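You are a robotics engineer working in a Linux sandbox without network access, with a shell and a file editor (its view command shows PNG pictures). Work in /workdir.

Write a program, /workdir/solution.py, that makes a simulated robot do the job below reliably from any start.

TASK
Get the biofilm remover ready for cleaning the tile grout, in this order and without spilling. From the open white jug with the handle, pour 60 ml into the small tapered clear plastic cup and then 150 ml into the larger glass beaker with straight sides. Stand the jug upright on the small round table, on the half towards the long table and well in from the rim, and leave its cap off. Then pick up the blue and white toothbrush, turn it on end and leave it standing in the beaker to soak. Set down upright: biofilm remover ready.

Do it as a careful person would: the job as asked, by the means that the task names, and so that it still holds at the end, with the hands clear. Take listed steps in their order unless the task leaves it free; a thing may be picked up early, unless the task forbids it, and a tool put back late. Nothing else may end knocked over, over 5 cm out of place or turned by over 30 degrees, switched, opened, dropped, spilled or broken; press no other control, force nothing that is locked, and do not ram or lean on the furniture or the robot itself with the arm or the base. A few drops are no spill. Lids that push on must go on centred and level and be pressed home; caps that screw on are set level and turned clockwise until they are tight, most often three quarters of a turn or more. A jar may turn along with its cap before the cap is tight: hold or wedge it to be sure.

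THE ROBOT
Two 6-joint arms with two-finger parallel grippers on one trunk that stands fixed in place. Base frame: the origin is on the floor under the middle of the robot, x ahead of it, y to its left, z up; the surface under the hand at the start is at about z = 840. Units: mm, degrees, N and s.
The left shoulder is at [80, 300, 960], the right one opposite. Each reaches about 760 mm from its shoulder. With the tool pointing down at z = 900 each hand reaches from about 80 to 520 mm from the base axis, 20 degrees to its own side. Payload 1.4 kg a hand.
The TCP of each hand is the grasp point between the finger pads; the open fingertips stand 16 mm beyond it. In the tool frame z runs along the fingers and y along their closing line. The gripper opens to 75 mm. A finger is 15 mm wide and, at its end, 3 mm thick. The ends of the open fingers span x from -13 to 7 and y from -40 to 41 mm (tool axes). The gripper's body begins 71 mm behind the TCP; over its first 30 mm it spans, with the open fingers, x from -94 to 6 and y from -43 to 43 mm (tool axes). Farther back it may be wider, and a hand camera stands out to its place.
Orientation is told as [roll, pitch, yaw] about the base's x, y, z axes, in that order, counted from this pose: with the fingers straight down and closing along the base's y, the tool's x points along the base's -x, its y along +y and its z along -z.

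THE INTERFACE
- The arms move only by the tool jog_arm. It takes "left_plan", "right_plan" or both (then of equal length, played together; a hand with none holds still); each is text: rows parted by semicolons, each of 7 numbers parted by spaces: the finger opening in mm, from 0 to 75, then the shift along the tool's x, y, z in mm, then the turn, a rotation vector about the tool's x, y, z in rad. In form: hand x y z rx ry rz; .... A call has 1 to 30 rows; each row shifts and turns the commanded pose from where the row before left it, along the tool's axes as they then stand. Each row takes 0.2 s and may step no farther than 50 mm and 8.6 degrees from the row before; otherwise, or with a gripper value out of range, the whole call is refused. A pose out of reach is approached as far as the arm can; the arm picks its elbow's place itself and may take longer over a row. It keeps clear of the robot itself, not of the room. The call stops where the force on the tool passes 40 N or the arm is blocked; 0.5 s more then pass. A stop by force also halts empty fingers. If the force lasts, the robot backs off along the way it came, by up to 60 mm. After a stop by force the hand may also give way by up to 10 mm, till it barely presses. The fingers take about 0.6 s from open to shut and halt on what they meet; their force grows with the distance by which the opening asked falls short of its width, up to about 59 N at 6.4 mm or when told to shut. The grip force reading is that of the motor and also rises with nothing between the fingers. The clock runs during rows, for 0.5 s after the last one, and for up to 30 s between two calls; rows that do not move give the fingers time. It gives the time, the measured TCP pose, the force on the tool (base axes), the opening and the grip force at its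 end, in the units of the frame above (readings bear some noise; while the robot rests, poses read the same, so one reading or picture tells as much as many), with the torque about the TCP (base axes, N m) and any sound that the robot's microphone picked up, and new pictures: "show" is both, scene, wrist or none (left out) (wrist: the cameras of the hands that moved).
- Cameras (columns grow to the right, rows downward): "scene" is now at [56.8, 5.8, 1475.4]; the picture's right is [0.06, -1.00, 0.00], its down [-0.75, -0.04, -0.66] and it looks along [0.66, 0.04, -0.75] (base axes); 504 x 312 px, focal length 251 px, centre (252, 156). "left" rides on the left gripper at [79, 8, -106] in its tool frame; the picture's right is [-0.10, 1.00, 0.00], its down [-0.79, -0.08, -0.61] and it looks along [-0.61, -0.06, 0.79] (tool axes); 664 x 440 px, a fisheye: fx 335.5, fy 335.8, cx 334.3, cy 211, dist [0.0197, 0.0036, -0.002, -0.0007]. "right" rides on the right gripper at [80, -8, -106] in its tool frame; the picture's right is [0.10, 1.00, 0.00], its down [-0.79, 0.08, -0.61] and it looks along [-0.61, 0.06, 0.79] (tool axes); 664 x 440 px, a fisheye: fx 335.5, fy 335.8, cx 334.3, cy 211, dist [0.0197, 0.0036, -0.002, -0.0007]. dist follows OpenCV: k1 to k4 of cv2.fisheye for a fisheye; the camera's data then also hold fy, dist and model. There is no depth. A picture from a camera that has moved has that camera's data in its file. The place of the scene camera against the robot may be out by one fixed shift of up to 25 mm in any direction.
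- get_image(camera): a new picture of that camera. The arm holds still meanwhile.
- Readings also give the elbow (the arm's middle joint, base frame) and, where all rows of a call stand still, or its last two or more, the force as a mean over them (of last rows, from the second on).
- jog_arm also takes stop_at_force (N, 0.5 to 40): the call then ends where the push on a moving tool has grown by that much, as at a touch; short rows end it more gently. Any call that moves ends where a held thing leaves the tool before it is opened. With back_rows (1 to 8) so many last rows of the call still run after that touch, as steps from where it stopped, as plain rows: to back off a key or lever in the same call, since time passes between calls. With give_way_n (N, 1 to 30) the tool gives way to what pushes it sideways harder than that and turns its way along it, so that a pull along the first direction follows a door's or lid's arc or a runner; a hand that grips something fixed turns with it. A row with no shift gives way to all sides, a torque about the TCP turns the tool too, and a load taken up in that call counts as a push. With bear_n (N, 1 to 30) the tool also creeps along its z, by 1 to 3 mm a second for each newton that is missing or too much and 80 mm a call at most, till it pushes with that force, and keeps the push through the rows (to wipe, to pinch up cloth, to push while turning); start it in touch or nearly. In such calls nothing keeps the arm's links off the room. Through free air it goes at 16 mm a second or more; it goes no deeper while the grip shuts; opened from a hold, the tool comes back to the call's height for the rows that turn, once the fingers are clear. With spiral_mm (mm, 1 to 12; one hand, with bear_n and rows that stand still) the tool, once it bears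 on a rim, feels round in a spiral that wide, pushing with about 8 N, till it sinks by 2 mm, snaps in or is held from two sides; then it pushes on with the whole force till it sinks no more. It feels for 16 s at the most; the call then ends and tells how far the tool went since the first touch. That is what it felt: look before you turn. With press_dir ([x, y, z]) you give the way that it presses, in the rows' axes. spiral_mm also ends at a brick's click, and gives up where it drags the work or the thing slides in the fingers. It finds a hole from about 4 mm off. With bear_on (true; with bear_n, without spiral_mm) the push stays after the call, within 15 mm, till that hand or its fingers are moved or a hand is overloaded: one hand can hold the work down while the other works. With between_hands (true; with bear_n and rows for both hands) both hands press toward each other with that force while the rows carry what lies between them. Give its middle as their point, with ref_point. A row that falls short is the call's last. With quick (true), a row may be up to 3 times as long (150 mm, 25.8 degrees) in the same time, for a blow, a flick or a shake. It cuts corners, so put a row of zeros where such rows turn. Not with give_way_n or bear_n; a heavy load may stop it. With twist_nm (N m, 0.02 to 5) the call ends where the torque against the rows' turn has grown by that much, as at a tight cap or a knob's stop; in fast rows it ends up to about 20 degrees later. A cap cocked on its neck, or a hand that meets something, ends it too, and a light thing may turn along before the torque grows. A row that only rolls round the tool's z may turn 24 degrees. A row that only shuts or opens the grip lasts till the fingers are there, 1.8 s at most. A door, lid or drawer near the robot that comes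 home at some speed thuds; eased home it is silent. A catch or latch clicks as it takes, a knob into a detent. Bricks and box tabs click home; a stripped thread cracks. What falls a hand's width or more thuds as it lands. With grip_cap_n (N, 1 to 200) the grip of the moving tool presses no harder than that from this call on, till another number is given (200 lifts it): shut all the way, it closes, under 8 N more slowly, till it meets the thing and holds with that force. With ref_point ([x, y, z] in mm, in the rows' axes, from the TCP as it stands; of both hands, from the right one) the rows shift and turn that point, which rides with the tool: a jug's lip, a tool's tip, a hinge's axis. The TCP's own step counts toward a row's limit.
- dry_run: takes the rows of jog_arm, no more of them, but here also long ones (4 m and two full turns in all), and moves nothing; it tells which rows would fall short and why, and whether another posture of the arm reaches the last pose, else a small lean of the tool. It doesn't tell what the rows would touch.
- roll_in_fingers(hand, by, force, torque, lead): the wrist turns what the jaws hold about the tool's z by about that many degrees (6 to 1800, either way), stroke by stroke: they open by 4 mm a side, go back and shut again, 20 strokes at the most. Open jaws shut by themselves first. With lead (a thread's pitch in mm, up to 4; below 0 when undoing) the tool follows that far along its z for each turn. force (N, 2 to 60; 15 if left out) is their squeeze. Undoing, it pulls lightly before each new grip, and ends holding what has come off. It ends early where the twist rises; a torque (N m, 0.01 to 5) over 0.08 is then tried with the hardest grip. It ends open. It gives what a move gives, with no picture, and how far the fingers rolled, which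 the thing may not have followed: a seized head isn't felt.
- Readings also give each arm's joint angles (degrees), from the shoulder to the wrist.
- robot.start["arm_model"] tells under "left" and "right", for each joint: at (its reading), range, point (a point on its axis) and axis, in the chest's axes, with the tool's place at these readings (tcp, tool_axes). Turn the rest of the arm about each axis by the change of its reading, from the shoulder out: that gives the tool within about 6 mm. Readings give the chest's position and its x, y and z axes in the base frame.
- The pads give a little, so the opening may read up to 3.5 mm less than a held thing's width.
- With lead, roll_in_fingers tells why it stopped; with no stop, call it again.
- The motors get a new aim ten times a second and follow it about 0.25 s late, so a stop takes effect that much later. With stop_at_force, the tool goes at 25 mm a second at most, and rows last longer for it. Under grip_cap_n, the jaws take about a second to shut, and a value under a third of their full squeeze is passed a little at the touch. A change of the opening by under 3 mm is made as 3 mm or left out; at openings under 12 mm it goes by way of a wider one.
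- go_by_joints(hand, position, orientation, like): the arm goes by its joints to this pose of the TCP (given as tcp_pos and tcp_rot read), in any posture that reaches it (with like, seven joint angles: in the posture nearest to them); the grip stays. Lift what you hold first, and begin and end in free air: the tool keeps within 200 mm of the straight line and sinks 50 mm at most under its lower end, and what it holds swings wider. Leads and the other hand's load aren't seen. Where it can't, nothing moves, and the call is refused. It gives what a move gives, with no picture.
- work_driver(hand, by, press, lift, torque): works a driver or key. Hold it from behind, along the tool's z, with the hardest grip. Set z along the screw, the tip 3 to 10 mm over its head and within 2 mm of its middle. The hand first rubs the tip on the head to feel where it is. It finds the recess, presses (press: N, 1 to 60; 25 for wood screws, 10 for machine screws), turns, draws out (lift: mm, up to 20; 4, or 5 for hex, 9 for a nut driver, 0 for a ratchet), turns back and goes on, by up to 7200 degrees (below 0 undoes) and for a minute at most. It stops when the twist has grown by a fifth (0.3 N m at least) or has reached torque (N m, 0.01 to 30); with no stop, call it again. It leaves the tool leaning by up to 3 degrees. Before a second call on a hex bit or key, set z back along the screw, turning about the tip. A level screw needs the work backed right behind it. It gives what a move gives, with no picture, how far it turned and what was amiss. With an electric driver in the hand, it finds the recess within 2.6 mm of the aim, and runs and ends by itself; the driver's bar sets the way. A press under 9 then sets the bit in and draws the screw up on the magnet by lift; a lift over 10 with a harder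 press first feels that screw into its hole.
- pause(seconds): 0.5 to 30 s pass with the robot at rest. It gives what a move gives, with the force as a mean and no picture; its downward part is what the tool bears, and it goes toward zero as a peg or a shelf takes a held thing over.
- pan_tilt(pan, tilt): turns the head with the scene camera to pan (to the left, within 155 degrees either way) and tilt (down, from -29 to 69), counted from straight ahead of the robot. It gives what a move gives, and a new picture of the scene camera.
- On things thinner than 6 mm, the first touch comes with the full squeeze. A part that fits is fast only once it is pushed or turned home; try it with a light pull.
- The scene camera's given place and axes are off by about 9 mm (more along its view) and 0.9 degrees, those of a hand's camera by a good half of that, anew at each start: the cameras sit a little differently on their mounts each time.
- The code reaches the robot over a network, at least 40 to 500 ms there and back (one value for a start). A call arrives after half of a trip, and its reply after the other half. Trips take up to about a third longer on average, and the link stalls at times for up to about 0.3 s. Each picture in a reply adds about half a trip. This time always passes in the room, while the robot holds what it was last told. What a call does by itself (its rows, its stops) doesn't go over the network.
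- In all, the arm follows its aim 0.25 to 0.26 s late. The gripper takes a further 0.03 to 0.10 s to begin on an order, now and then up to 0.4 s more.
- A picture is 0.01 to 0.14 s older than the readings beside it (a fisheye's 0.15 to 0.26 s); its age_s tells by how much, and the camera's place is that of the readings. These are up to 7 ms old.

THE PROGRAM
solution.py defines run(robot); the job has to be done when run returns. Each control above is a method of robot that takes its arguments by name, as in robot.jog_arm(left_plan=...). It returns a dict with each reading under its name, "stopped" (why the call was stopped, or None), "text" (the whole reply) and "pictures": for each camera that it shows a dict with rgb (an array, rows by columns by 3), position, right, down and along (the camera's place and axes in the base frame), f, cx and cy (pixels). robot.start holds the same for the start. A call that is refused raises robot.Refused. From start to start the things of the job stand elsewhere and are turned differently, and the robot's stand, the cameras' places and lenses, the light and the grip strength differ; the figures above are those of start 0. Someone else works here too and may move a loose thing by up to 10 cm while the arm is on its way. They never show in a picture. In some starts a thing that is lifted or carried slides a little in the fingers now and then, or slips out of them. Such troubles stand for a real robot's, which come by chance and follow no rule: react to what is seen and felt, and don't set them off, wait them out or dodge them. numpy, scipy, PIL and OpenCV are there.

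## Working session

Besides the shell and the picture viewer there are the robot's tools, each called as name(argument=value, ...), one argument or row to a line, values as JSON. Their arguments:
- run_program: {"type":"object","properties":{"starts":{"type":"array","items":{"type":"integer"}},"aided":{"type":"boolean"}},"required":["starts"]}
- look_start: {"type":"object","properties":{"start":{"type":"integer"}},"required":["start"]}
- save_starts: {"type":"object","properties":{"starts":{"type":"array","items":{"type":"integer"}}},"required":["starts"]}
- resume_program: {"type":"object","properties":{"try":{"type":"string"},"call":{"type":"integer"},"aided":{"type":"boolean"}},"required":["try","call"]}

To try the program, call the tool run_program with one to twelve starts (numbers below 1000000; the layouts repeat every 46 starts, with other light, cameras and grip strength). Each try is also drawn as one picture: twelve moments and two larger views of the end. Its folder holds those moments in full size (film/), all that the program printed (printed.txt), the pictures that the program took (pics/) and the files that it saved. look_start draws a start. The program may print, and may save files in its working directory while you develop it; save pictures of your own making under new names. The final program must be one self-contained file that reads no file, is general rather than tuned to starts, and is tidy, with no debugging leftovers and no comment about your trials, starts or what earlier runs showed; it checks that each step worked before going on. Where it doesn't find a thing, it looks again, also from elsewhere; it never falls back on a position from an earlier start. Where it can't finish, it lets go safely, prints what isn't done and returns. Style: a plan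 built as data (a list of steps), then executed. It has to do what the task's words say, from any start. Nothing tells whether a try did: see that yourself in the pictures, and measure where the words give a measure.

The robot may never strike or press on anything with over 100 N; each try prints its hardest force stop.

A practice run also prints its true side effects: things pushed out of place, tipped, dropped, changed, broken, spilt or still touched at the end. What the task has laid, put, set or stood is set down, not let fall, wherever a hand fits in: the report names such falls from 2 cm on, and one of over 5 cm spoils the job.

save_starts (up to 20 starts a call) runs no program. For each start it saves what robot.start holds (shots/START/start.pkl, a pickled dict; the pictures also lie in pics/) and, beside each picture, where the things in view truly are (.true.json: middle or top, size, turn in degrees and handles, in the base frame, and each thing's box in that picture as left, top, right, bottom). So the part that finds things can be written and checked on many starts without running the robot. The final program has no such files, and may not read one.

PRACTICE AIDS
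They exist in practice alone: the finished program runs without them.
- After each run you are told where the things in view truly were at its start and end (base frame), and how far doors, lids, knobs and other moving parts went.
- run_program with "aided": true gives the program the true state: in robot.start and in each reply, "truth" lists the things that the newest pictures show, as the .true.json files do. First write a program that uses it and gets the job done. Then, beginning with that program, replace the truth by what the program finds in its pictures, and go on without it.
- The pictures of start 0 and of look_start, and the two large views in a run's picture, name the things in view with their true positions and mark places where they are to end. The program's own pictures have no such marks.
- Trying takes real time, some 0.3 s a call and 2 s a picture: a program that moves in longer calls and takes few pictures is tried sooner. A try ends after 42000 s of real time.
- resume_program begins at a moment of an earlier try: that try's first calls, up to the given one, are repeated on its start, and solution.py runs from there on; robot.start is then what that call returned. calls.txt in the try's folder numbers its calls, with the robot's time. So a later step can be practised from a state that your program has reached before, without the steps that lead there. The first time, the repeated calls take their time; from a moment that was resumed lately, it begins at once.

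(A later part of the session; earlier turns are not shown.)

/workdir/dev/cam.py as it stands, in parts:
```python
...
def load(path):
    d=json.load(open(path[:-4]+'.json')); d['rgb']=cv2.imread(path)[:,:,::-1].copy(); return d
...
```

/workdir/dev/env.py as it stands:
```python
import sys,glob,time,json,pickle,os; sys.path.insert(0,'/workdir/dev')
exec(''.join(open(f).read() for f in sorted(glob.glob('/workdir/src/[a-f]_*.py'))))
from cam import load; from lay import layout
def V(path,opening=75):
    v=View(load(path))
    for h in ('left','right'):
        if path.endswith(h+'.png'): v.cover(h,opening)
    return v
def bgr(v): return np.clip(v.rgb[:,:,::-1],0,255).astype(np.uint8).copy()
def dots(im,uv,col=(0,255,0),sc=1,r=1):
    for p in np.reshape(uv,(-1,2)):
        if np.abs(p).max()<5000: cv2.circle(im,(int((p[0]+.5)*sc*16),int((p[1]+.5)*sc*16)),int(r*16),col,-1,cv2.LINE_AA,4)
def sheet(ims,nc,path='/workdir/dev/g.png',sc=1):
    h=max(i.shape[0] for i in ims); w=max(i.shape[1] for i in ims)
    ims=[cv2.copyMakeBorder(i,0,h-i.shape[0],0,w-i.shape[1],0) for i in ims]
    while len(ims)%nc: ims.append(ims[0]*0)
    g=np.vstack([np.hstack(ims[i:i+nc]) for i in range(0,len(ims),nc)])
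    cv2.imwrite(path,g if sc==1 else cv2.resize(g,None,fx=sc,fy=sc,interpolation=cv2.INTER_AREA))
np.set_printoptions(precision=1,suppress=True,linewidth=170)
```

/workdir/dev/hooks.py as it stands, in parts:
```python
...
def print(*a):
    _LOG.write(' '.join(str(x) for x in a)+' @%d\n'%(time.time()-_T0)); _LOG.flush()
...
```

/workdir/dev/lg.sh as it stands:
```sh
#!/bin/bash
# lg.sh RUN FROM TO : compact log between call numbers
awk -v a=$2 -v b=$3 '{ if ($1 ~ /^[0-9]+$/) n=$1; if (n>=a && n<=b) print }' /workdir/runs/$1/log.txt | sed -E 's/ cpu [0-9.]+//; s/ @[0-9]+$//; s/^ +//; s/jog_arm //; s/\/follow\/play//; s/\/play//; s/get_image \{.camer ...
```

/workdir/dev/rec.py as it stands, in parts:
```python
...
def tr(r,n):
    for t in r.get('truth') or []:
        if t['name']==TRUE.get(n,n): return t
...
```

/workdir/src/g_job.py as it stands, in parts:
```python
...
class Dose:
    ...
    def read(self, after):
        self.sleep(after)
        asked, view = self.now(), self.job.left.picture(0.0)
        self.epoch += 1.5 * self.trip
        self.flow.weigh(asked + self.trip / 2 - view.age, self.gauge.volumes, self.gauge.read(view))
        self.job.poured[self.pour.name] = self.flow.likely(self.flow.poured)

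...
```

```bash
cd /workdir; cat > /tmp/a.py <<'E'
exec(open('/workdir/dev/rec.py').read())
import pickle
R=pickle.load(open('/workdir/runs/031_start80/rec.pkl','rb'))
for r in R:
    if r['n'] in list(range(95,108))+list(range(126,132))+list(range(157,177)):
        t=tr(r,'jug'); b=tr(r,'beaker'); c=tr(r,'cup')
        print(r['n'], t and (t['centre'],t['yaw'],t['tilt']), b and (b['centre'],b.get('tilt')), c and (c['centre'],c.get('tilt')), r.get('right_force'))
E
python3 /tmp/a.py; ls runs/031_start80/pics | sed -n 30,70p | tr '\n' ' '; grep -n "plan\|Pour\|prepare" runs/031_start80/log.txt | head
```

```text
95 ([617.0, -63.0, 968.0], -162.0, 48) ([621.0, 32.0, 887.0], 0) ([758.0, 20.0, 874.0], 0) [1.1, 0.1, -5.1]
96 ([617.0, -63.0, 968.0], -162.0, 48) ([621.0, 32.0, 887.0], 0) ([758.0, 20.0, 874.0], 0) None
97 ([617.0, -63.0, 968.0], -162.0, 48) ([621.0, 32.0, 887.0], 0) ([758.0, 20.0, 874.0], 0) None
98 ([611.0, -54.0, 963.0], -162.0, 43) ([621.0, 32.0, 887.0], 0) ([758.0, 20.0, 874.0], 0) [1.7, -0.1, -13.7]
99 ([612.0, -53.0, 965.0], -162.0, 42) ([621.0, 32.0, 887.0], 0) ([758.0, 20.0, 874.0], 0) None
100 ([614.0, -53.0, 982.0], -163.0, 39) ([621.0, 32.0, 887.0], 0) ([758.0, 20.0, 874.0], 0) [0.2, -0.7, -12.7]
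101 ([614.0, -53.0, 982.0], -163.0, 39) ([621.0, 32.0, 887.0], 0) ([758.0, 20.0, 874.0], 0) None
102 ([616.0, -60.0, 986.0], -162.0, 27) ([621.0, 32.0, 887.0], 0) ([758.0, 20.0, 874.0], 0) [-1.3, 0.4, -13.6]
103 ([610.0, -51.0, 951.0], -151.0, 11) ([621.0, 32.0, 887.0], 0) ([758.0, 20.0, 874.0], 0) None
104 ([636.0, -55.0, 943.0], -126.0, 5) ([621.0, 38.0, 887.0], 0) ([758.0, 20.0, 874.0], 0) [0.3, -0.2, -0.1]
105 ([636.0, -55.0, 943.0], -126.0, 5) ([621.0, 38.0, 887.0], 0) ([758.0, 20.0, 874.0], 0) [0.2, -0.2, -0.7]
106 ([636.0, -55.0, 943.0], -126.0, 5) ([621.0, 38.0, 887.0], 0) ([758.0, 20.0, 874.0], 0) [-0.1, 0.2, 0.0]
107 ([636.0, -55.0, 943.0], -126.0, 5) ([621.0, 38.0, 887.0], 0) ([758.0, 20.0, 874.0], 0) [4.8, 2.4, 0.8]
126 ([636.0, -55.0, 943.0], -126.0, 5) ([621.0, 38.0, 887.0], 0) ([758.0, 20.0, 874.0], 0) [-6.8, -2.5, 1.1]
127 ([636.0, -54.0, 943.0], -127.0, 5) ([621.0, 38.0, 887.0], 0) ([758.0, 20.0, 874.0], 0) [-5.3, -1.4, 0.1]
128 ([636.0, -54.0, 943.0], -127.0, 5) ([621.0, 38.0, 887.0], 0) ([758.0, 20.0, 874.0], 0) None
129 ([629.0, -50.0, 943.0], -128.0, 5) ([619.0, 40.0, 887.0], 0) ([758.0, 20.0, 874.0], 0) [2.1, 0.5, 0.8]
130 ([629.0, -50.0, 943.0], -128.0, 5) ([619.0, 40.0, 887.0], 0) ([758.0, 20.0, 874.0], 0) [-0.4, 0.0, 1.3]
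131 ([629.0, -50.0, 943.0], -128.0, 5) ([619.0, 40.0, 887.0], 0) ([758.0, 20.0, 874.0], 0) [0.3, -0.9, 1.2]
157 ([629.0, -50.0, 943.0], -128.0, 5) ([619.0, 40.0, 887.0], 0) ([758.0, 20.0, 874.0], 0) [-7.1, -1.8, 1.3]
158 ([629.0, -48.0, 943.0], -129.0, 5) ([619.0, 40.0, 887.0], 0) ([758.0, 20.0, 874.0], 0) [-3.5, -1.4, 0.2]
159 ([629.0, -48.0, 943.0], -129.0, 5) ([619.0, 40.0, 887.0], 0) ([758.0, 20.0, 874.0], 0) None
160 ([628.0, -45.0, 958.0], -129.0, 7) ([614.0, 48.0, 888.0], 2) ([758.0, 20.0, 874.0], 0) [-3.0, -0.1, -11.4]
161 ([630.0, -44.0, 964.0], -129.0, 7) ([615.0, 46.0, 887.0], 0) ([758.0, 20.0, 874.0], 0) None
162 ([630.0, -44.0, 970.0], -129.0, 6) ([615.0, 46.0, 887.0], 0) ([758.0, 20.0, 874.0], 0) [2.2, 0.6, -12.5]
163 ([633.0, -46.0, 1094.0], -130.0, 4) ([615.0, 46.0, 887.0], 0) ([758.0, 20.0, 874.0], 0) [-4.3, -1.0, -9.0]
164 ([631.0, -47.0, 1090.0], -130.0, 7) ([615.0, 46.0, 887.0], 0) ([758.0, 20.0, 874.0], 0) None
165 ([677.0, -44.0, 1070.0], -154.0, 4) ([615.0, 46.0, 887.0], 0) ([758.0, 20.0, 874.0], 0) [-1.7, -0.3, -5.4]
166 ([677.0, -44.0, 1070.0], -154.0, 4) ([615.0, 46.0, 887.0], 0) ([758.0, 20.0, 874.0], 0) None
167 ([718.0, -42.0, 1019.0], -179.0, 4) ([615.0, 46.0, 887.0], 0) ([758.0, 20.0, 874.0], 0) [-12.2, -7.5, -11.8]
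168 ([718.0, -42.0, 1019.0], -179.0, 4) ([615.0, 46.0, 887.0], 0) ([758.0, 20.0, 874.0], 0) None
169 ([724.0, -40.0, 1003.0], -179.0, 4) ([615.0, 46.0, 887.0], 0) ([760.0, 21.0, 874.0], 0) [-5.9, -3.5, -4.1]
170 ([726.0, -41.0, 1001.0], 180.0, 7) ([615.0, 46.0, 887.0], 0) ([765.0, 23.0, 874.0], 0) [4.0, 2.4, -2.4]
171 ([727.0, -40.0, 999.0], 180.0, 9) ([615.0, 46.0, 887.0], 0) ([770.0, 26.0, 874.0], 0) [-2.9, -1.1, 0.7]
172 ([727.0, -40.0, 999.0], 180.0, 9) ([615.0, 46.0, 887.0], 0) ([770.0, 26.0, 874.0], 0) [-6.7, -3.8, 0.0]
173 ([727.0, -41.0, 998.0], 180.0, 10) ([615.0, 46.0, 887.0], 0) ([770.0, 27.0, 874.0], 0) [-1.6, -0.9, 4.0]
174 ([727.0, -42.0, 998.0], 179.0, 10) ([615.0, 46.0, 887.0], 0) ([771.0, 27.0, 874.0], 0) [-2.0, -1.0, -0.5]
175 ([750.0, -9.0, 938.0], 165.0, 0) ([615.0, 46.0, 887.0], 0) ([797.0, 78.0, 874.0], 0) [-0.8, -0.3, 0.6]
176 ([750.0, -9.0, 938.0], 165.0, 0) ([615.0, 46.0, 887.0], 0) ([797.0, 78.0, 874.0], 0) [4.6, 2.6, -1.2]
053_right.png 057_right.json 057_right.png 060_right.json 060_right.png 062_right.json 062_right.png 065_right.json 065_right.png 068_right.json 068_right.png 069_left.json 069_left.png 071_right.json 071_right.png 072_left.json 072_left.png 075_right.json 075_right.png 076_left.json 076_left.png 078_right.json 078_right.png 080_right.json 080_right.png 083_right.json 083_right.png 085_right.json 085_right.png 087_right.json 087_right.png 091_left.json 091_left.png 093_right.json 093_right.png 097_right.json 097_right.png 100_right.json 100_right.png 102_right.json 102_right.png 96:      . prepare ## PLAN cup side 90 heading -16 lip z 156 onset 76.3 grip [-23.7  -2.5 131.5] cpu 3.1 @214
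198:      . prepare ## PLAN beaker side 90 heading 22 lip z 121 onset 78.4 grip [-22.4  -3.  135.3] cpu 5.4 @337
```

```bash
cd /workdir; dev/lg.sh 031_start80 183 245 165 | grep -v "^\. search\|^\. find_table" | cut -c1-165
```

```text
183 IMG right take_brush/grasp_brush/aim_at_brush/picture
. nudge brush 1.91 moved [-3.9 -1.1] err [1.7 6.8] 3
. find brush True err [2.4 6.2] 3
. fuse [-3.4 -2.1 0.1] from [array([-3.5, -2.1, 0. ])]
184 t=296.7 right follow/steer [555.4, -37.8, 865.9] w 37.7 
185 t=297.5 right settle/steer [555.1, -38.0, 866.6] w 37.7 
186 t=298.2 right settle/steer [556.4, -38.2, 872.9] w 37.7 
187 t=299.6 right follow/steer [557.5, -37.0, 865.6] w 37.7 
188 t=302.1 right grasp_brush/grip [558.6, -37.0, 863.4] w 14.3 
189 t=303.5 right follow/steer [547.3, -49.2, 885.9] w 14.5 
## soak_brush ()
190 t=307.9 left travel/steer [478.3, 85.1, 1005.9] w 75.0 
191 t=308.7 go_by_joints left steer/jump [478.1, 85.0, 1005.9] w 75.0 
192 t=309.4 go_by_joints left watch/travel/jump [478.1, 85.0, 1005.8] w 75.0 
193 t=310.3 left travel/steer [477.8, 83.2, 1006.1] w 75.0 
194 t=311.0 go_by_joints left steer/jump [478.0, 84.1, 1006.0] w 75.0 
195 t=311.8 go_by_joints left watch/travel/jump [478.1, 84.4, 1006.0] w 75.0 
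196 t=312.6 left travel/steer [477.6, 81.8, 1006.2] w 75.0 
197 t=313.4 go_by_joints left steer/jump [477.9, 82.3, 1006.1] w 75.0 
198 t=314.1 go_by_joints left watch/travel/jump [477.9, 82.3, 1006.1] w 75.0 
## TROUBLE the left arm does not get where it should
199 t=332.5 right follow/steer [501.3, -298.5, 901.3] w 14.5 
200 t=334.5 right follow/steer [503.9, -297.0, 862.4] w 13.8 
201 t=336.4 right lower_brush/grip [505.4, -296.4, 863.3] w 37.7 
202 t=337.7 right follow/steer [499.6, -298.2, 903.8] w 37.7 
203 t=340.7 left travel/steer [314.0, 372.3, 1027.9] w 75.0 
204 t=346.1 right travel/steer [250.5, -519.6, 1030.2] w 74.8 
205 t=347.2 pan_tilt right _att2/attempt/survey [250.6, -519.7, 1030.2] w 74.8 
. find pail True err [-10.3 11.8] 
. find jug True err [-12.6 11.1] 0
. find brush True err [-9.7 4.2] -0
. find cap True err [-16.5 10.1] 
206 t=355.0 left travel/steer [517.5, 74.8, 1013.7] w 75.0 
207 IMG left survey/look_at/look/picture
. register 0.90 1.60 turn [-0.3 -2. 0.9] shift [-23. 7.8 -1.5]
. nudge brush 1.92 moved [1.3 -5.3] err [-8.4 -1.1] 1
208 t=358.1 left travel/steer [476.3, 2.4, 1006.1] w 75.0 
209 IMG left survey/look_at/look/picture
. register 0.88 1.76 turn [-0.6 -1.9 0.9] shift [-25. 2.8 -2.6]
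. nudge brush 1.98 moved [-0. -0.6] err [-8.9 0.4] 1
. nudge cap 0.48 moved [4.8 -3. ] err [-11.6 7. ] 
210 t=362.9 left travel/steer [325.8, 376.8, 1027.7] w 75.0 
. find beaker True err [-16.3 12.1] 
. find cup True err [-16.8 12.8] 
211 t=367.3 right travel/steer [434.2, -314.0, 966.8] w 74.8 
212 IMG right see/look_at/look/picture
. register 0.86 1.86 turn [-0. 1.5 1.4] shift [-13.6 -2.1 -0. ]
. nudge jug 0.41 moved [0.4 0.8] err [-12.2 12. ] -2
. nudge brush 2.11 moved [0.3 1.3] err [-8.7 1.9] 0
. nudge cap 0.56 moved [3.7 -1.2] err [-9.8 7.1] 
. nudge beaker 0.46 moved [-1.8 -2.3] err [-18.1 9.8] 
. nudge brush 2.11 moved [0.1 0.4] err [6.9 1.4] 0
. find brush True err [7. 1.] 0
213 t=373.2 right travel/steer [512.7, -293.4, 905.8] w 37.5 
214 IMG right take_brush/grasp_brush/aim_at_brush/picture
. nudge brush 1.93 moved [-6.4 3.1] err [0.7 4.1] 1
. find brush True err [0.6 4.1] 1
. fuse [-6.4 2.5 1.2] from [array([-6.7, 3. , 0. ])]
215 t=375.1 right follow/steer [506.5, -290.5, 871.9] w 37.5 
216 t=376.5 right follow/steer [507.8, -289.9, 856.7] w 37.5 
217 t=378.9 right grasp_brush/grip [508.5, -290.9, 857.1] w 14.3 
218 t=380.3 right follow/steer [500.9, -302.2, 889.7] w 14.3 
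219 t=384.9 left travel/steer [457.4, 2.0, 1012.2] w 75.0 
220 t=386.0 pause right g/watch/wait [501.2, -302.8, 890.0] w 14.3 
221 IMG left g/watch/look/picture
. register 1.00 2.30 turn [-1. -1.7 0.8] shift [-6.5 -1.8 -1.9]
. nudge jug 0.64 moved [-0.9 0.2] err [2. 10.9] 2
. nudge cap 0.47 moved [2.9 0.7] err [7.2 7.7] 
. nudge beaker 0.52 moved [1.1 0.5] err [-0.7 10.8] 
. nudge cup 0.23 moved [-3.8 -2.9] err [-5. 9.4] 
. nudge glimpse 0.57
. misses beaker False
. nudge glimpse 0.25
. misses cup False
. locate beaker 0.57 moved [1.3 0.5 -0.4] turn 
. watch ## WATCH beaker az -165 dist 304 high 189
222 t=406.2 right follow/steer [608.6, 45.7, 1111.7] w 14.3 
223 t=407.0 right follow/steer [609.1, 45.3, 1095.8] w 14.3 
224 t=409.0 left travel/steer [460.0, 4.6, 1013.2] w 75.0 
225 t=410.2 pause right g/watch/wait [608.8, 46.1, 1095.1] w 14.3 
226 IMG left g/watch/look/picture
. register 1.00 2.37 turn [-1. -1.7 0.6] shift [-6.9 -2.4 -2.2]
. nudge jug 0.60 moved [-0.6 0.3] err [1.8 11.1] 2
. nudge cap 0.47 moved [1.2 1.1] err [7.2 8.5] 
. nudge beaker 0.54 moved [0.2 0.2] err [-0.9 10.7] 
. nudge cup 0.25 moved [-0.4 -0.8] err [-3.9 9.8] 
. nudge glimpse 0.58
. misses beaker False
. nudge glimpse 0.27
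. misses cup False
. locate beaker 0.58 moved [1. 0.4 -0.5] turn 
. watch ## WATCH beaker az -165 dist 302 high 187
227 t=416.3 left travel/steer [498.7, 171.4, 1007.1] w 75.0 
228 t=417.4 pause right g/watch/wait [608.8, 46.1, 1094.7] w 14.3 
229 IMG left g/watch/look/picture
. register 0.80 2.46 turn [-0.1 -2.2 0.8] shift [-6.9 4.2 -2.4]
. nudge jug 0.82 moved [-3.3 0. ] err [-1.3 11. ] -1
. nudge cap 0.24 moved [-6.7 18.1] err [0. 26.2] 
. nudge beaker 0.53 moved [0.1 -0.3] err [-0.9 10.3] 
. nudge cup 0.54 moved [2.1 0.9] err [-1.7 11. ] 
. nudge glimpse 0.59
. misses beaker False
. nudge glimpse 0.59
. misses cup False
. locate beaker 0.59 moved [0.5 -0.5 -0.3] turn 
. watch ## WATCH beaker az 134 dist 301 high 185
. locate held brush 1.30 moved [1.4 8.7 -13.9] turn [0.6 2.8 0.1]
230 t=421.1 right follow/steer [607.5, 42.7, 1078.2] w 14.3 
231 t=421.9 right settle/steer [607.0, 41.1, 1094.3] w 14.3 
232 t=423.4 right follow/steer [606.7, 37.6, 1045.7] w 14.3 
233 t=424.2 right settle/steer [606.3, 39.1, 1039.4] w 14.3 
234 t=425.0 right settle/steer [607.7, 38.7, 1029.3] w 14.3 
235 t=426.8 right follow/steer [610.8, 42.6, 982.3] w 14.3 
236 t=429.0 right soak_brush/grip [611.6, 41.3, 982.7] w 50.4 
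237 t=430.9 right follow/steer [575.4, -38.7, 987.0] w 50.4 
238 IMG left soak_brush/g/brush_stands/picture
. brush_stands False
## TROUBLE the toothbrush does not stand in the beaker
239 t=434.5 left travel/steer [308.9, 371.8, 1028.3] w 75.0 
240 t=439.2 right travel/steer [250.1, -527.9, 1041.5] w 75.0 
241 t=440.3 pan_tilt right _att2/attempt/survey [250.1, -527.9, 1041.6] w 75.0 
. find pail True err [-10.6 13.3] 
. find jug True err [-13.2 12.3] 0
. find brush False 
. find cap True err [-17.8 10.5] 
242 t=448.6 left travel/steer [510.7, 80.3, 1012.1] w 75.0 
243 IMG left survey/look_at/look/picture
. register 0.88 1.07 turn [-0.2 -2. 1.3] shift [-24.9 6.5 -0.1]
244 t=451.4 left travel/steer [478.1, 3.3, 1006.9] w 75.0 
245 IMG left survey/look_at/look/picture
. register 0.90 1.44 turn [-0.6 -1.8 1.2] shift [-24.6 2.2 -1.8]
. nudge cap 0.47 moved [-6.6 16.4] err [-24.3 26.9] 
```

```bash
cd /workdir; cat > /tmp/a.py <<'E'
import pickle,sys
R=pickle.load(open('/workdir/runs/%s/rec.pkl'%sys.argv[1],'rb'))
for r in R:
    if r['n'] in map(int,sys.argv[2:]):
        print(r['n'], [ (k,v) for k,v in r.items() if 'reach' in k or k=='stopped'], r.get('right_tcp_pos'), r.get('left_tcp_pos'), r.get('text','')[:300])
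E
python3 /tmp/a.py 031_start80 190 191 192 193; grep -n "TROUBLE\|MISSED\|DROPPED" runs/031_start50/log.txt
```

```text
190 [('stopped', None), ('left hand out of reach, approached as far as the arm can', 'row 13 (row 13: the arm would meet the other arm; short by 19.0 mm and 2.0 degrees)')] [547.6, -49.3, 886.4] [478.3, 85.1, 1005.9] 
191 [('stopped', None)] [547.7, -49.3, 886.4] [478.1, 85.0, 1005.9] 
192 [('stopped', None)] [547.7, -49.3, 886.6] [478.1, 85.0, 1005.8] 
193 [('stopped', None), ('left hand out of reach, approached as far as the arm can', 'row 1 (row 1: the arm would meet the other arm; short by 26.0 mm and 3.0 degrees)')] [547.8, -49.3, 886.7] [477.8, 83.2, 1006.1] 
385:      . misses cup ## MISSED cpu 0.0 @833
404:## TROUBLE the cup was not found again @866
486:      . misses cup ## MISSED cpu 0.0 @1161
496:## TROUBLE the left arm does not get where it should @1191
580:      . misses cup ## MISSED cpu 0.0 @1474
590:## TROUBLE the left arm does not get where it should @1496
```

```bash
cd /workdir; sed -n 372,406p runs/031_start50/log.txt | cut -c1-150; sed -n 484,497p runs/031_start50/log.txt | cut -c1-150; grep -n "def misses" -A3 dev/log1.py dev/hooks.py | head
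```

```text
142 t=272.2 jog_arm right follow/steer/play [534.6, -323.8, 882.2] w 14.6 F [-0.9, 0.8, -3.3]  @809
## soak_brush () @809
143 t=276.2 jog_arm left travel/steer/play [519.3, 88.3, 966.1] w 75.0 F [-1.1, 1.0, 3.0]  @819
144 t=277.8 pause right g/watch/wait [534.9, -324.1, 883.4] w 14.6 F [-0.7, -0.6, -2.4]  @824
145 get_image {'camera': 'left'} g/watch/look/picture @828
      . register 0.77 2.06 turn [-1.6 -0.6  2. ] shift [-11.8   6.9   8.3] cpu 1.7 @832
      . nudge cap 0.24 moved [-11.8  25.9] err [-11.9  28.8]  cpu 0.0 @832
      . nudge beaker 0.55 moved [-1.7 -0.2] err [-2.2  8.3]  cpu 0.0 @832
      . nudge cup 0.09 moved [2.1 3.2] err [ 0.6 12.1]  cpu 0.0 @832
      . nudge jug 0.90 moved [ 0.2 -0.1] err [0.5 4.7] -2 cpu 0.1 @833
      . nudge glimpse 0.57 cpu 0.0 @833
      . misses beaker False cpu 0.0 @833
      . nudge glimpse 0.09 cpu 0.0 @833
      . misses cup ## MISSED cpu 0.0 @833
146 t=282.9 jog_arm left travel/steer/play [525.7, -42.3, 986.3] w 75.0 F [-9.6, 8.6, -4.2]  @843
147 get_image {'camera': 'left'} find_vessels/look_at/look/picture @847
      . register 0.96 1.65 turn [-1.6 -1.3  2. ] shift [-6.9  0.7  3. ] cpu 1.5 @851
      . nudge cap 0.41 moved [-11.7  24.9] err [-11.8  27.8]  cpu 0.0 @851
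      . nudge beaker 0.62 moved [ 0.3 -1. ] err [-1.3  7.4]  cpu 0.1 @851
      . nudge jug 0.87 moved [-1.2  1.2] err [-0.8  5.9] -1 cpu 0.1 @851
148 t=287.7 jog_arm left travel/steer/play [564.5, 30.4, 982.9] w 75.0 F [5.9, -3.3, 1.9]  @860
149 get_image {'camera': 'left'} find_vessels/look_at/look/picture @864
      . register 0.75 2.12 turn [-0.9 -0.8  2.1] shift [-8.6  1.8  4.9] cpu 1.0 @865
      . nudge cap 0.29 moved [-12.6  27.5] err [-12.7  30.4]  cpu 0.0 @865
      . nudge beaker 0.64 moved [-0.3  0. ] err [-1.7  7.8]  cpu 0.0 @865
      . nudge cup 0.12 moved [-7.4 -9. ] err [-8.9 -0.1]  cpu 0.0 @865
      . nudge jug 0.86 moved [-0.3  0.7] err [-0.6  6.1] -1 cpu 0.0 @865
      . search cup 0.19 err [-16.  114.7]  cpu 0.3 @865
      . nudge cup 0.11 moved [-7.3 -9. ] err [-8.8 -0.1]  cpu 0.0 @865
      . find cup False  cpu 0.3 @865
      . search cup 0.19 err [-16.  114.7]  cpu 0.8 @866
      . find cup False  cpu 0.8 @866
## TROUBLE the cup was not found again @866
150 t=306.6 jog_arm right follow/steer/play [502.4, -289.3, 889.4] w 14.6 F [7.1, 0.5, -0.4]  @919
151 t=308.5 jog_arm right follow/steer/play [504.4, -289.5, 856.9] w 14.6 F [-1.0, 0.3, 4.7]  @923
      . misses beaker False cpu 0.0 @1161
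      . nudge glimpse 0.09 cpu 0.0 @1161
      . misses cup ## MISSED cpu 0.0 @1161
181 t=406.7 jog_arm left travel/steer/play [536.2, 48.5, 1007.5] w 74.8 F [-5.3, 7.1, -0.7]  @1168
182 t=407.9 go_by_joints left steer/play/jump [535.6, 50.4, 1007.6] w 75.0 F [-2.3, 1.7, -1.0]  @1171
183 t=409.1 go_by_joints left look_at/travel/jump [535.6, 51.3, 1007.7] w 75.0 F [-0.7, 0.6, 1.0]  @1174
184 t=410.3 jog_arm left travel/steer/play [532.6, 51.7, 1008.2] w 74.8 F [-8.5, 8.5, -3.0]  @1177
185 t=411.4 go_by_joints left steer/play/jump [531.5, 53.8, 1008.7] w 75.0 F [-2.2, 2.0, -0.1]  @1180
186 t=412.7 go_by_joints left look_at/travel/jump [531.9, 54.5, 1008.5] w 75.0 F [-0.5, 1.0, -0.4]  @1184
187 t=413.9 jog_arm left travel/steer/play [529.2, 54.1, 1008.9] w 74.8 F [-10.0, 7.9, -4.7]  @1187
188 t=415.1 go_by_joints left steer/play/jump [528.9, 55.7, 1009.4] w 75.0 F [3.2, -1.8, 2.0]  @1190
189 t=416.3 go_by_joints left look_at/travel/jump [529.0, 56.2, 1009.3] w 75.0 F [1.8, -0.4, 1.7]  @1191
## TROUBLE the left arm does not get where it should @1191
190 t=437.0 jog_arm right follow/steer/play [607.3, -291.9, 945.2] w 14.3 F [6.6, -0.8, 3.0]  @1256
```

```bash
cd /workdir; cat src/a_kin.py src/b_geo.py
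```

```text
"""Doses the biofilm remover into the cup and the beaker, stands the jug back and puts the toothbrush in to soak.

Lengths are in mm, angles in degrees, poses are (position, rotation matrix) in the robot's base frame.
"""
import contextlib
import math
import time

import cv2
import numpy as np
from scipy.ndimage import gaussian_filter1d, median_filter
from scipy.optimize import least_squares
from scipy.spatial import cKDTree
from scipy.spatial.transform import Rotation


class Trouble(Exception):
    """A step could not be done."""


# ---------------------------------------------------------------- kinematics

TABLE = 840.0
UP = np.array([0.0, 0.0, 1.0])
FINGERS_DOWN = np.diag([-1.0, 1.0, -1.0])
ARM_BASE = {'left': np.array([60.0, 300.0, 960.0]), 'right': np.array([60.0, -300.0, 960.0])}
SHOULDER, UPPER_ARM, FOREARM, ELBOW_OFFSET, WRIST = 20.0, 264.0, 252.2, 13.77, 74.0
WRIST_TO_TCP = np.array([44.0, 0.0, 166.3])
JOINT_LOW = np.array([-148.0, -88.0, 15.0, -88.0, -88.0, -118.0])
JOINT_HIGH = np.array([148.0, 118.0, 175.0, 88.0, 88.0, 118.0])
STIFFNESS = np.array([80.0, 80.0, 80.0, 10.0, 10.0, 10.0])
CAMERA_ON_TOOL = {'left': np.array([79.0, 8.0, -106.0]), 'right': np.array([80.0, -8.0, -106.0])}


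def rx(angle):
    c, s = math.cos(math.radians(angle)), math.sin(math.radians(angle))
    return np.array([[1, 0, 0], [0, c, -s], [0, s, c]])


def ry(angle):
    c, s = math.cos(math.radians(angle)), math.sin(math.radians(angle))
    return np.array([[c, 0, s], [0, 1, 0], [-s, 0, c]])


def rz(angle):
    c, s = math.cos(math.radians(angle)), math.sin(math.radians(angle))
    return np.array([[c, -s, 0], [s, c, 0], [0, 0, 1]])


def turn(vector):
    return Rotation.from_rotvec(np.radians(vector)).as_matrix()


def turn_of(matrix):
    return np.degrees(Rotation.from_matrix(matrix).as_rotvec())


def wrap(angle):
    return (angle + 180.0) % 360.0 - 180.0


def bearing(vector):
    return math.degrees(math.atan2(vector[1], vector[0]))


def towards(azimuth):
    return rz(azimuth)[:, 0]


def on_table(xy, height=0.0):
    return np.array([xy[0], xy[1], TABLE + height])


def aim(azimuth, dip):
    """Tool rotation with the fingers along an azimuth, dipped below level, closing horizontally."""
    return rz(azimuth) @ ry(dip - 90) @ FINGERS_DOWN


def from_angles(roll, pitch, yaw):
    return rz(yaw) @ ry(pitch) @ rx(roll) @ FINGERS_DOWN


def angles_of(rot):
    """Roll, pitch and yaw of a tool rotation; sound also where the fingers are level."""
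    m = rot @ FINGERS_DOWN
    yaw, pitch = bearing(m[:, 0]), math.degrees(math.atan2(-m[2, 0], math.hypot(m[0, 0], m[1, 0])))
    return [bearing((ry(-pitch) @ rz(-yaw) @ m)[1:, 1]), pitch, yaw]


def compose(a, b):
    return a[0] + a[1] @ b[0], a[1] @ b[1]


def invert(a):
    return -a[1].T @ a[0], a[1].T


def place(pose, points):
    return pose[0] + np.asarray(points, float) @ pose[1].T


def blend(a, b, share):
    return a[0] + share * (b[0] - a[0]), a[1] @ turn(share * turn_of(a[1].T @ b[1]))


def chain(hand, q):
    """Tool pose, and a point on each joint's axis with its direction."""
    yaw = rz(q[0])
    shoulder = ARM_BASE[hand] + SHOULDER * yaw[:, 0]
    elbow = shoulder + UPPER_ARM * (yaw @ ry(q[1]))[:, 2]
    wrist = elbow + FOREARM * (yaw @ ry(q[1] + q[2] - ELBOW_OFFSET))[:, 2]
    link = yaw @ ry(q[1] + q[2] + q[3])
    centre = wrist + WRIST * link[:, 2]
    rot = link @ rx(q[4]) @ rz(q[5])
    points = np.array([ARM_BASE[hand], shoulder, elbow, wrist, centre, centre])
    axes = np.array([UP, yaw[:, 1], yaw[:, 1], yaw[:, 1], link[:, 0], rot[:, 2]])
    return (centre + rot @ WRIST_TO_TCP, rot), points, axes


def joints(hand, pose):
    """Joint angles for a tool pose, and the reach that is left to spare."""
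    centre = pose[0] - pose[1] @ WRIST_TO_TCP - ARM_BASE[hand]
    yaw = bearing(centre)
    m = rz(-yaw) @ pose[1]
    slope = math.degrees(math.atan2(m[0, 2], m[2, 2]))
    slope += 360 * (slope < -60)
    out = math.hypot(centre[0], centre[1]) - SHOULDER - WRIST * math.sin(math.radians(slope))
    high = centre[2] - WRIST * math.cos(math.radians(slope))
    span = math.hypot(out, high)
    bend = math.acos(min(1.0, max(-1.0, (span ** 2 - UPPER_ARM ** 2 - FOREARM ** 2) / (2 * UPPER_ARM * FOREARM))))
    lean = math.degrees(math.atan2(out, high)
                        - math.atan2(FOREARM * math.sin(bend), UPPER_ARM + FOREARM * math.cos(bend)))
    elbow = math.degrees(bend) + ELBOW_OFFSET
    swing = math.degrees(math.asin(min(1.0, max(-1.0, -m[1, 2]))))
    roll = math.degrees(math.atan2(m[1, 0], m[1, 1]))
    return np.array([yaw, lean, elbow, slope - lean - elbow, swing, roll]), UPPER_ARM + FOREARM - span


def ease(hand, pose):
    """How far a pose lies within the arm's limits: in mm of reach, a degree of a joint counting as 2 mm."""
    q, spare = joints(hand, pose)
    return min(spare, 2 * np.min(JOINT_HIGH - q), 2 * np.min(np.delete(q - JOINT_LOW, 2)))


def within_reach(hand, pose, spare):
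    """A pose, or the one next to it by the joints that has so much ease."""
    if ease(hand, pose) >= spare:
        return pose
    q = joints(hand, pose)[0]
    bend = max(0.0, ELBOW_OFFSET + 2 * math.degrees(math.acos(1 - spare / (UPPER_ARM + FOREARM))) - q[2])
    return chain(hand, np.clip(q + bend * np.array([0, -0.5, 1, -0.5, 0, 0]), JOINT_LOW + spare / 2, JOINT_HIGH - spare / 2))[0]


def gap(a, b):
    """How far apart two poses are, in mm and in degrees."""
    return np.array([np.linalg.norm(b[0] - a[0]), np.linalg.norm(turn_of(a[1].T @ b[1]))])


def give(hand, q, centre_of_mass):
    """Degrees by which each joint yields to one newton hanging at a point of the tool."""
    pose, points, axes = chain(hand, q)
    torque = np.sum(axes * np.cross(place(pose, centre_of_mass) - points, -UP), axis=1) / 1000
    return np.degrees(torque / STIFFNESS)


# ---------------------------------------------------------------- shapes

def block(x, y, z, step=16.0):
    axes = [np.linspace(a, b, int(abs(b - a) / step) + 2) for a, b in (x, y, z)]
    return np.stack(np.meshgrid(*axes), -1).reshape(-1, 3)


def ring(radius, z, x=0.0, count=16):
    angle = (np.arange(count) + 0.5) * 2 * np.pi / count
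    return np.c_[x + radius * np.cos(angle), radius * np.sin(angle), np.full(count, float(z))]


def rounded(inset, z, count=16):
    """The jug's section, a rectangle with round corners, so far inside its full size."""
    corner = 15.0 - inset / 2
    points = ring(corner, z, count=count)
    return points + np.sign(points) * [63.5 - inset - corner, 31.7 - inset - corner, 0]


# The small table's frame lies in the middle of its oval top, with x towards the long table.
OVAL = np.array([345.0, 250.0])
LONG_TABLE_EDGE = 260.0


def inside(table, points):
    """About how far points lie within the small table's rim."""
    local = place(invert(table), points)[..., :2]
    size = np.linalg.norm(local / OVAL, axis=-1) + 1e-9
    return (1 - size) * size / (np.linalg.norm(local / OVAL ** 2, axis=-1) + 1e-12)


# The jug's frame stands in the middle of its foot, with x towards the spout.
NECK = np.array([39.4, 0.0, 196.0])
NECK_RADIUS = 17.9
JUG_BODY = np.vstack([rounded(0, z) for z in np.linspace(0, 135, 10)])
JUG_CLOUD = np.vstack([JUG_BODY] + [block((-32, 32), (y, y), (0, 135)) for y in (-32, 32)]
                      + [ring(r, z, NECK[0]) for r, z in ((23, 160), (NECK_RADIUS, 175), (NECK_RADIUS, 196))]
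                      + [block((-60, 12), (-8, 8), (150, 190))])
JUG_MASS_CENTRE = np.array([0.0, 0.0, 55.0])
JUG_FOOT = JUG_CLOUD[JUG_CLOUD[:, 2] == 0]
BRUSH_TIP = np.array([95.0, 0.0, 4.0])
BRUSH_CLOUD = np.c_[np.linspace(-95, 95, 12), np.zeros(12), np.full(12, 5.0)]
HAND_BODY = np.vstack([block((-94, 7), (-44, 44), (-101, -71), 24), block((-78, -10), (-34, 34), (-240, -101), 24),
                       block((7, 60), (-12, 12), (-118, -98), 24), block((60, 100), (-22, 22), (-126, -90), 24)])
WIDE_OPEN, NECK_OPENING, BRUSH_OPENING = 75.0, 52.0, 38.0


def hand_cloud(opening):
    """Points on the fingers, the gripper's body and its camera, in the tool's frame."""
    fingers = [[x, side * (opening / 2 + 3 + 19 * t), 16 - 87 * t] for t in np.linspace(0, 1, 7)
               for x in np.linspace(-13 - 81 * t, 7, 6) for side in (-1, 1)]
    return np.vstack([fingers, HAND_BODY])


HAND_CLOUD = hand_cloud(62.0)


def arm_cloud(hand, pose):
    """Points on the hand and around the forearm."""
    _, points, _ = chain(hand, joints(hand, pose)[0])
    line = np.vstack([np.linspace(points[2], points[3], 10), np.linspace(points[3], points[4], 3)])
    return np.vstack([place(pose, HAND_CLOUD)] + [line + 38 * way for way in np.r_[np.eye(3), -np.eye(3)]])


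def lift(points, posts, beside, above):
    """How far points have to rise to be well above the table and the posts (x, y, radius, height) near them."""
    below = np.zeros(len(points))
    for x, y, radius, height in posts:
        near = (points[:, 0] - x) ** 2 + (points[:, 1] - y) ** 2 < (radius + beside) ** 2
        below[near] = np.maximum(below[near], height)
    return np.max(TABLE + below + above - points[:, 2])


def room(points, posts):
    """Least distance of the points from the posts, sideways or above."""
    posts = np.reshape(posts, (-1, 4))
    beside = np.hypot(points[:, :1] - posts[:, 0], points[:, 1:2] - posts[:, 1]) - posts[:, 2]
    return np.min(np.maximum(beside, points[:, 2:] - TABLE - posts[:, 3]), initial=300.0)


def within(points, posts):
    """Whether each point lies in one of the posts."""
    posts, high = np.reshape(posts, (-1, 4)), points[..., 2:] - TABLE
    near = np.linalg.norm(points[..., None, :2] - posts[:, :2], axis=-1) < posts[:, 2]
    return np.any(near & (high > 0) & (high < posts[:, 3]), axis=-1)


def shifted(pose, by):
    return pose[0] + by, pose[1]


def backed(pose, distance):
    return shifted(pose, -distance * pose[1][:, 2])


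def heading_of(pose):
    return bearing(pose[1][:, 0])


def flat_on_table(pose):
    return on_table(pose[0]), rz(heading_of(pose))


def radial(point):
    """Azimuth of a point as seen from the right shoulder."""
    return bearing(point[:2] - ARM_BASE['right'][:2])
```

```bash
cd /workdir; cat dev/hooks.py dev/log1.py dev/dry.py dev/mk.sh; cat dev/t_relay.py | head -30
```

```text
# ======================= development hooks (never in the final program)
import os, sys, time, pickle, threading, traceback
_wd=threading.Timer(WATCHDOG,lambda: os._exit(3)); _wd.daemon=True; _wd.start()
_T0=time.time(); _LOG=open('log.txt','w'); _REC=[]
np.set_printoptions(precision=1,suppress=True,linewidth=200)
def print(*a):
    _LOG.write(' '.join(str(x) for x in a)+' @%d\n'%(time.time()-_T0)); _LOG.flush()
TRUE=dict(pail=None,jug='biofilm remover jug',beaker='lab beaker',cup='dosing cup',brush='toothbrush',cap='jug cap')
class Spy:
    def __init__(s,robot):
        s._r=robot; s.start=robot.start; s.Refused=robot.Refused; s.n=0; s.truth={}; s.seen={}; s.eat(robot.start); s.job=None; pickle.dump(robot.start,open('start.pkl','wb'))
    def eat(s,r):
        for t in r.get('truth') or []: s.truth[t['name']]=t; s.seen[t['name']]=s.n
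    def __getattr__(s,name):
        f=getattr(s._r,name)
        def call(**k):
            s.n+=1
            assert s.n<1500
            try: r=f(**k)
            except s.Refused as e:
                _REC.append(dict(n=s.n,call=name,args=k,refused=str(e),stack=[])); print('%3d REFUSED'%s.n,name,e,k if name!='jog_arm' else ''); raise
            s.eat(r); s.last=r
            st=[x.name for x in traceback.extract_stack()[:-1] if x.name not in('<module>','call','run','_run')][-5:]
            rec={kk:v for kk,v in r.items() if kk not in('pictures','text')}; rec.update(n=s.n,call=name,args=k,stack=st,real=time.time()-_T0)
            j=s.job
            if j is not None: rec.update(places=dict(j.places),table=j.table,fix={a.hand:(a.offset,a.twist) for a in(j.left,j.right)},grip=j.load and j.load.grip,brush_grip=j.brush_grip,tag=getattr(j,'tag',None))
            _REC.append(rec)
            if s.n%4==0: s.dump()
            h=k.get('hand') or k.get('camera') or ('left' if 'left_plan' in k else 'right'); h=h if h!='scene' else 'right'
            if 'time_s' not in r: print('%3d %s %s'%(s.n,name,k),'/'.join(st[-4:])); return r
            print('%3d t=%.1f %s %s'%(s.n,r['time_s'],name,h),'/'.join(st[-3:]),r[h+'_tcp_pos'],'w',r[h+'_width'],'F',r[h+'_force'],('STOPPED '+str(r['stopped'])) if r.get('stopped') else '')
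            return r
        return call
    def dump(s): pickle.dump(_REC,open('rec.pkl','wb'))
def true_pose(spy,name):
    if name=='pail': return on_table(np.array(spy.truth['pail handle']['pivot'])),rz(0)
    t=spy.truth[TRUE[name]]
    return on_table(t['centre']),rz(t['yaw']+180*(name=='jug'))
def true_jug(spy,R0):
    t=spy.truth[TRUE['jug']]; c=np.array(t['centre']); hv=np.array(t['handles'][0])-c
    def res(w):
        R=turn(w)@R0
        return np.r_[R@[-28.5,0,84]-hv,1.5*wrap(bearing(-R[:,0])-t['yaw']),1.5*(math.degrees(math.acos(min(1,R[2,2])))-t['tilt'])]
    R=turn(least_squares(res,np.zeros(3)+1e-2).x)@R0
    return c-R@[0,0,98],R
_init=Job.__init__
def _init2(s,robot): _init(s,robot); robot.job=s
Job.__init__=_init2
_move=Load.move
def _move2(s,jug,borne=1.0):
    try: return _move(s,jug,borne)
    finally:
        p=s.pose; print('      load err',p[0]-jug[0],turn_of(p[1]@jug[1].T),'dq',joints('right',s.arm.read)[0]-joints('right',s.arm.as_read(compose(jug,s.grip)))[0],'borne',borne)
Load.move=_move2
_run=run
def run(robot):
    spy=Spy(robot)
    try: _run(spy)
    except BaseException: print('## EXC',traceback.format_exc())
    finally: spy.dump(); print('## END')
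# logging of perception against the truth (where aided)
_J=[]; _i4=Job.__init__
def _init4(s,robot): _i4(s,robot); _J.append(s)
Job.__init__=_init4
def _name(t): return ([k for k,v in THINGS.items() if v is t]+['held brush'])[0]
def _err(name,pose):
    try: t=true_pose(_J[0].robot,name)
    except Exception: return ''
    return 'err %s %s'%((pose[0]-t[0])[:2],'' if THINGS[name].round else '%.0f'%wrap(heading_of(pose)-heading_of(t)))
def _wrap(name,say,owner=None):
    f=getattr(owner,name) if owner else globals()[name]
    def g(*a,**k):
        t=time.process_time(); r=f(*a,**k)
        try: print('      .',name,say(r,*a,**k),'cpu %.1f'%(time.process_time()-t))
        except Exception as e: print('      .',name,'log failed',repr(e))
        return r
    setattr(owner,name,g) if owner else globals().__setitem__(name,g)
_wrap('find_table',lambda r,v:'%s %.0f %.2f'%(r[0][0],heading_of(r[0]),r[1]))
_vi=View.__init__
def _vi2(s,p): _vi(s,p); s.reported=s.pose
View.__init__=_vi2
_wrap('register',lambda r,v,t,d:'%.2f %.2f turn %s shift %s'%(*r,turn_of(v.pose[1]@v.reported[1].T),v.pose[0]-v.reported[0]))
_wrap('misses',lambda r,s,v,n,l:'%s %s'%(n,'## MISSED' if r else False),Job)
_wrap('nudge',lambda r,v,t,p,d:'glimpse %.2f'%r[1] if isinstance(t,Glimpse) else '%s %.2f moved %s %s'%(_name(t),r[1],(r[0][0]-p[0])[:2],_err(_name(t),r[0])))
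_wrap('search',lambda r,v,t,*a:'%s %.2f %s'%(_name(t),r[1],_err(_name(t),r[0])))
_wrap('locate',lambda r,v,t,p,*a:'%s %.2f moved %s turn %s'%(_name(t),r[1],place(r[0],a[0])-place(p,a[0]),'' if t.round else turn_of(r[0][1]@p[1].T)))
_wrap('fuse',lambda r,s,d:'%s from %s'%(r,[x[0] for x in s]))
_wrap('find',lambda r,s,n,*a:'%s %s %s'%(n,r,_err(n,s.places[n]) if r else ''),Job)
_wrap('close_look',lambda r,s,*a:'%s offset %s'%(r,s.right.offset),Job)
_wrap('brush_stands',lambda r,s:r,Job)
def _lip(r,s,pour,*a):
    if not s.robot.truth: return '## LIP %s'%r
    t=true_jug(s.robot,s.load.pose[1]); b=s.load.pose; l=lip_on_jug(pour.side); v=true_pose(s.robot,pour.name)[0]
    return '## LIP %s true lip-vessel %s believed-true %s tilt %.1f true %.1f turn err %s'%(pour.name,place(t,l)-v,place(b,l)-s.places[pour.name][0]-place(t,l)+v,s.stance(pour.side).tilt,math.degrees(math.acos(t[1][2,2])),turn_of(b[1]@t[1].T))
_wrap('sight_lip',_lip,Job)
_wrap('prepare',lambda r,s,n:'## PLAN %s side %d heading %.0f lip z %.0f onset %.1f grip %s'%(n,r[0].side,r[0].heading,r[0].lip[2]-TABLE,r[0].onset,s.load.grip[0]),Job)
_att=Job.attempt
def _att2(s,step,args): print('##',step.__name__,args); return _att(s,step,args)
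Job.attempt=_att2
_ti=Trouble.__init__
def _ti2(s,*a): _ti(s,*a); print('## TROUBLE',*a)
Trouble.__init__=_ti2
def _di(s,*a): print('## DROPPED')
Dropped.__init__=_di
_wrap('see_load',lambda r,s,*a:'%s grip %s pivot %s'%(r,s.load.grip[0],turn_of(s.load.grip[1]@aim(0,0).T)),Job)
def _gone(r,s,v): return '%s %.3f'%(r,np.percentile((s.redness(v,s.foot)-s.stood).mean(0),75))+' ## GONE'*bool(r)
_wrap('is_gone',_gone,Gauge)
def _watch(r,s,name,busy,*a):
    e=compose(s.left.pose,(CAMERA_ON_TOOL['left'],np.eye(3)))[0]-s.places[name][0]; s.tag=(name,'watch'); s.gauges=getattr(s,'gauges',[])+[r]
    return '## WATCH %s az %.0f dist %.0f high %.0f'%(name,bearing(e),np.hypot(*e[:2]),e[2])
_wrap('watch',_watch,Job)
def _read(r,s,after):
    f=s.flow; vol,fit=s.gauge.volumes,s.gauge.last; s.job.tag=(s.pour.name,f.tilt)
    _REC[-1].update(dose=dict(name=s.pour.name,when=f.time,tilts=list(f.tilts),trip=s.trip,poured=s.job.poured[s.pour.name],onset=s.pour.onset,m=s.pour.ml_a_degree,side=s.pour.side,vol=vol,fit=fit))
    return '## READ t %.2f tilt %.1f best %.0f (%.2f) poured %.1f [%.0f %.0f] stream %.1f onset %.1f k %.2f'%(f.time,f.tilt,vol[fit.argmax()],fit.max(),f.likely(f.poured),f.likely(f.poured,.1),f.likely(f.poured,.9),f.likely(f.stream(f.tilt,f.poured)),f.likely(f.onset),1000*f.likely(f.freeness))
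_gr=Gauge.read
def _gr2(s,*a): s.last=_gr(s,*a); return s.last
Gauge.read=_gr2
_wrap('read',_read,Dose)
def _tip(r,s,tilt):
    j=s.job; out='## TIP %.1f got %.1f trip %.2f'%(tilt,s.flow.tilt,s.trip)
    if j.robot.truth:
        t=true_jug(j.robot,j.load.pose[1]); d=place(t,lip_on_jug(s.pour.side))-true_pose(j.robot,s.pour.name)[0]
        out+=' true %.1f lip ahead/aside/z %s'%(math.degrees(math.acos(t[1][2,2])),d@rz(s.pour.heading+s.pour.side))
    return out
_wrap('tip',_tip,Dose)
# no pouring: tilts are kept at 50 degrees or less
Job.dose=lambda s,pour,gauge,amount: s.poured.update({pour.name:amount})
_br=Job.bring
def _br2(s,stance):
    if stance.tilt>50: stance=s._pour.at(50.0)
    _br(s,stance)
Job.bring=_br2
_pr=Job.prepare
def _pr2(s,name): r=_pr(s,name); s._pour=r[0]; return r
Job.prepare=_pr2
#!/bin/bash
# mk.sh WATCHDOG extra.py...   builds solution.py with dev hooks
cd /workdir; W=$1; shift
(cat src/[a-z]_*.py; echo; echo "WATCHDOG=$W"; cat dev/hooks.py; for f in "$@"; do cat dev/$f; done) > solution.py
exec(open('/workdir/dev/env.py').read()); exec(open('/workdir/src/g_job.py').read())
def P_(st):
    th={}
    for c in ['scene','left','right']:
        for t in json.load(open(f'/workdir/shots/{st}/pics/000_{c}.true.json'))['things']: th.setdefault(t['name'],t)
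    b=on_table(th['lab beaker']['centre']); f=lambda n,k=0:(on_table(th[n]['centre']),rz(th[n]['yaw']+k))
    return dict(jug=f('biofilm remover jug',180),beaker=f('lab beaker'),cup=f('dosing cup'),brush=f('toothbrush'),cap=(b+[-27,-329,0],rz(0)),pail=(b+[202,-236,0],rz(0))),(b+[72,-228,0],rz(45))
def expo(poses,grip,table):
    M=np.array([place(compose(p,invert(grip)),[0,0,5]) for p in poses]); ins=inside(table,M); h=M[:,2]-TABLE
    P=1/(1+np.exp((ins-12-0.25*h)/8)); L=np.linalg.norm(np.gradient(M,axis=0),axis=1)
    return 'len %3.0f risk %3.0f min %3.0f h %3.0f'%(L.sum(),(P*L).sum(),ins[3:].min(),h.max()),(P*L).sum()
tot=[]
for st in map(int,sys.argv[2:]):
    j=Job.__new__(Job); j.places,j.table=P_(st); del j.places['jug']; other=arm_cloud('left',PARK['left'])
    grip=BODY_GRIPS[1+2*(st%2)]; j.places['jug']=next(plan_stand(grip,j.posts(),j.table,j.places['brush']))
    brush,posts=j.places['brush'],j.posts('brush'); out='%d jug %s'%(st,j.places['jug'][0][:2].round()); t=time.time()
    try:
        g=first_grip(brush,UPENDING_GRIPS,posts,8); r1=0
        if g is None:
            g=first_grip(brush,MOVING_GRIPS,posts,10)
            new=plan_relay(brush,g,posts,j.table)
            H=globals().get('BRUSH_HOVER',45); a,b=shifted(compose(brush,g),H*UP),shifted(compose(new,g),H*UP)
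            way=[a]+plan_brush_way(a,b,g,posts,other,j.table); s,r1=expo(way,g,j.table)
            out+=' dip %.0f relay %s turn %4.0f room %2.0f %s'%(math.degrees(math.asin(-g[1][2,2])),new[0][:2].round(),wrap(heading_of(new)-heading_of(brush)),min(elbow_room(p,posts) for p in way),s); brush=new
            g=first_grip(brush,UPENDING_GRIPS,posts,8)
        r2=0
        if sys.argv[1]=='2':
            bk=j.places['beaker'][0]; az=plan_dip(bk,g,posts); a=shifted(compose(brush,g),globals().get('BRUSH_HOVER',45)*UP); b=shifted(compose(dipped(bk,az,128),g),12*UP)
            way=[a]+plan_brush_way(a,b,g,posts,other,j.table); s,r2=expo(way,g,j.table); out+=' | room %2.0f '%min(elbow_room(p,posts) for p in way)+s
        tot.append((r1,r2))
```

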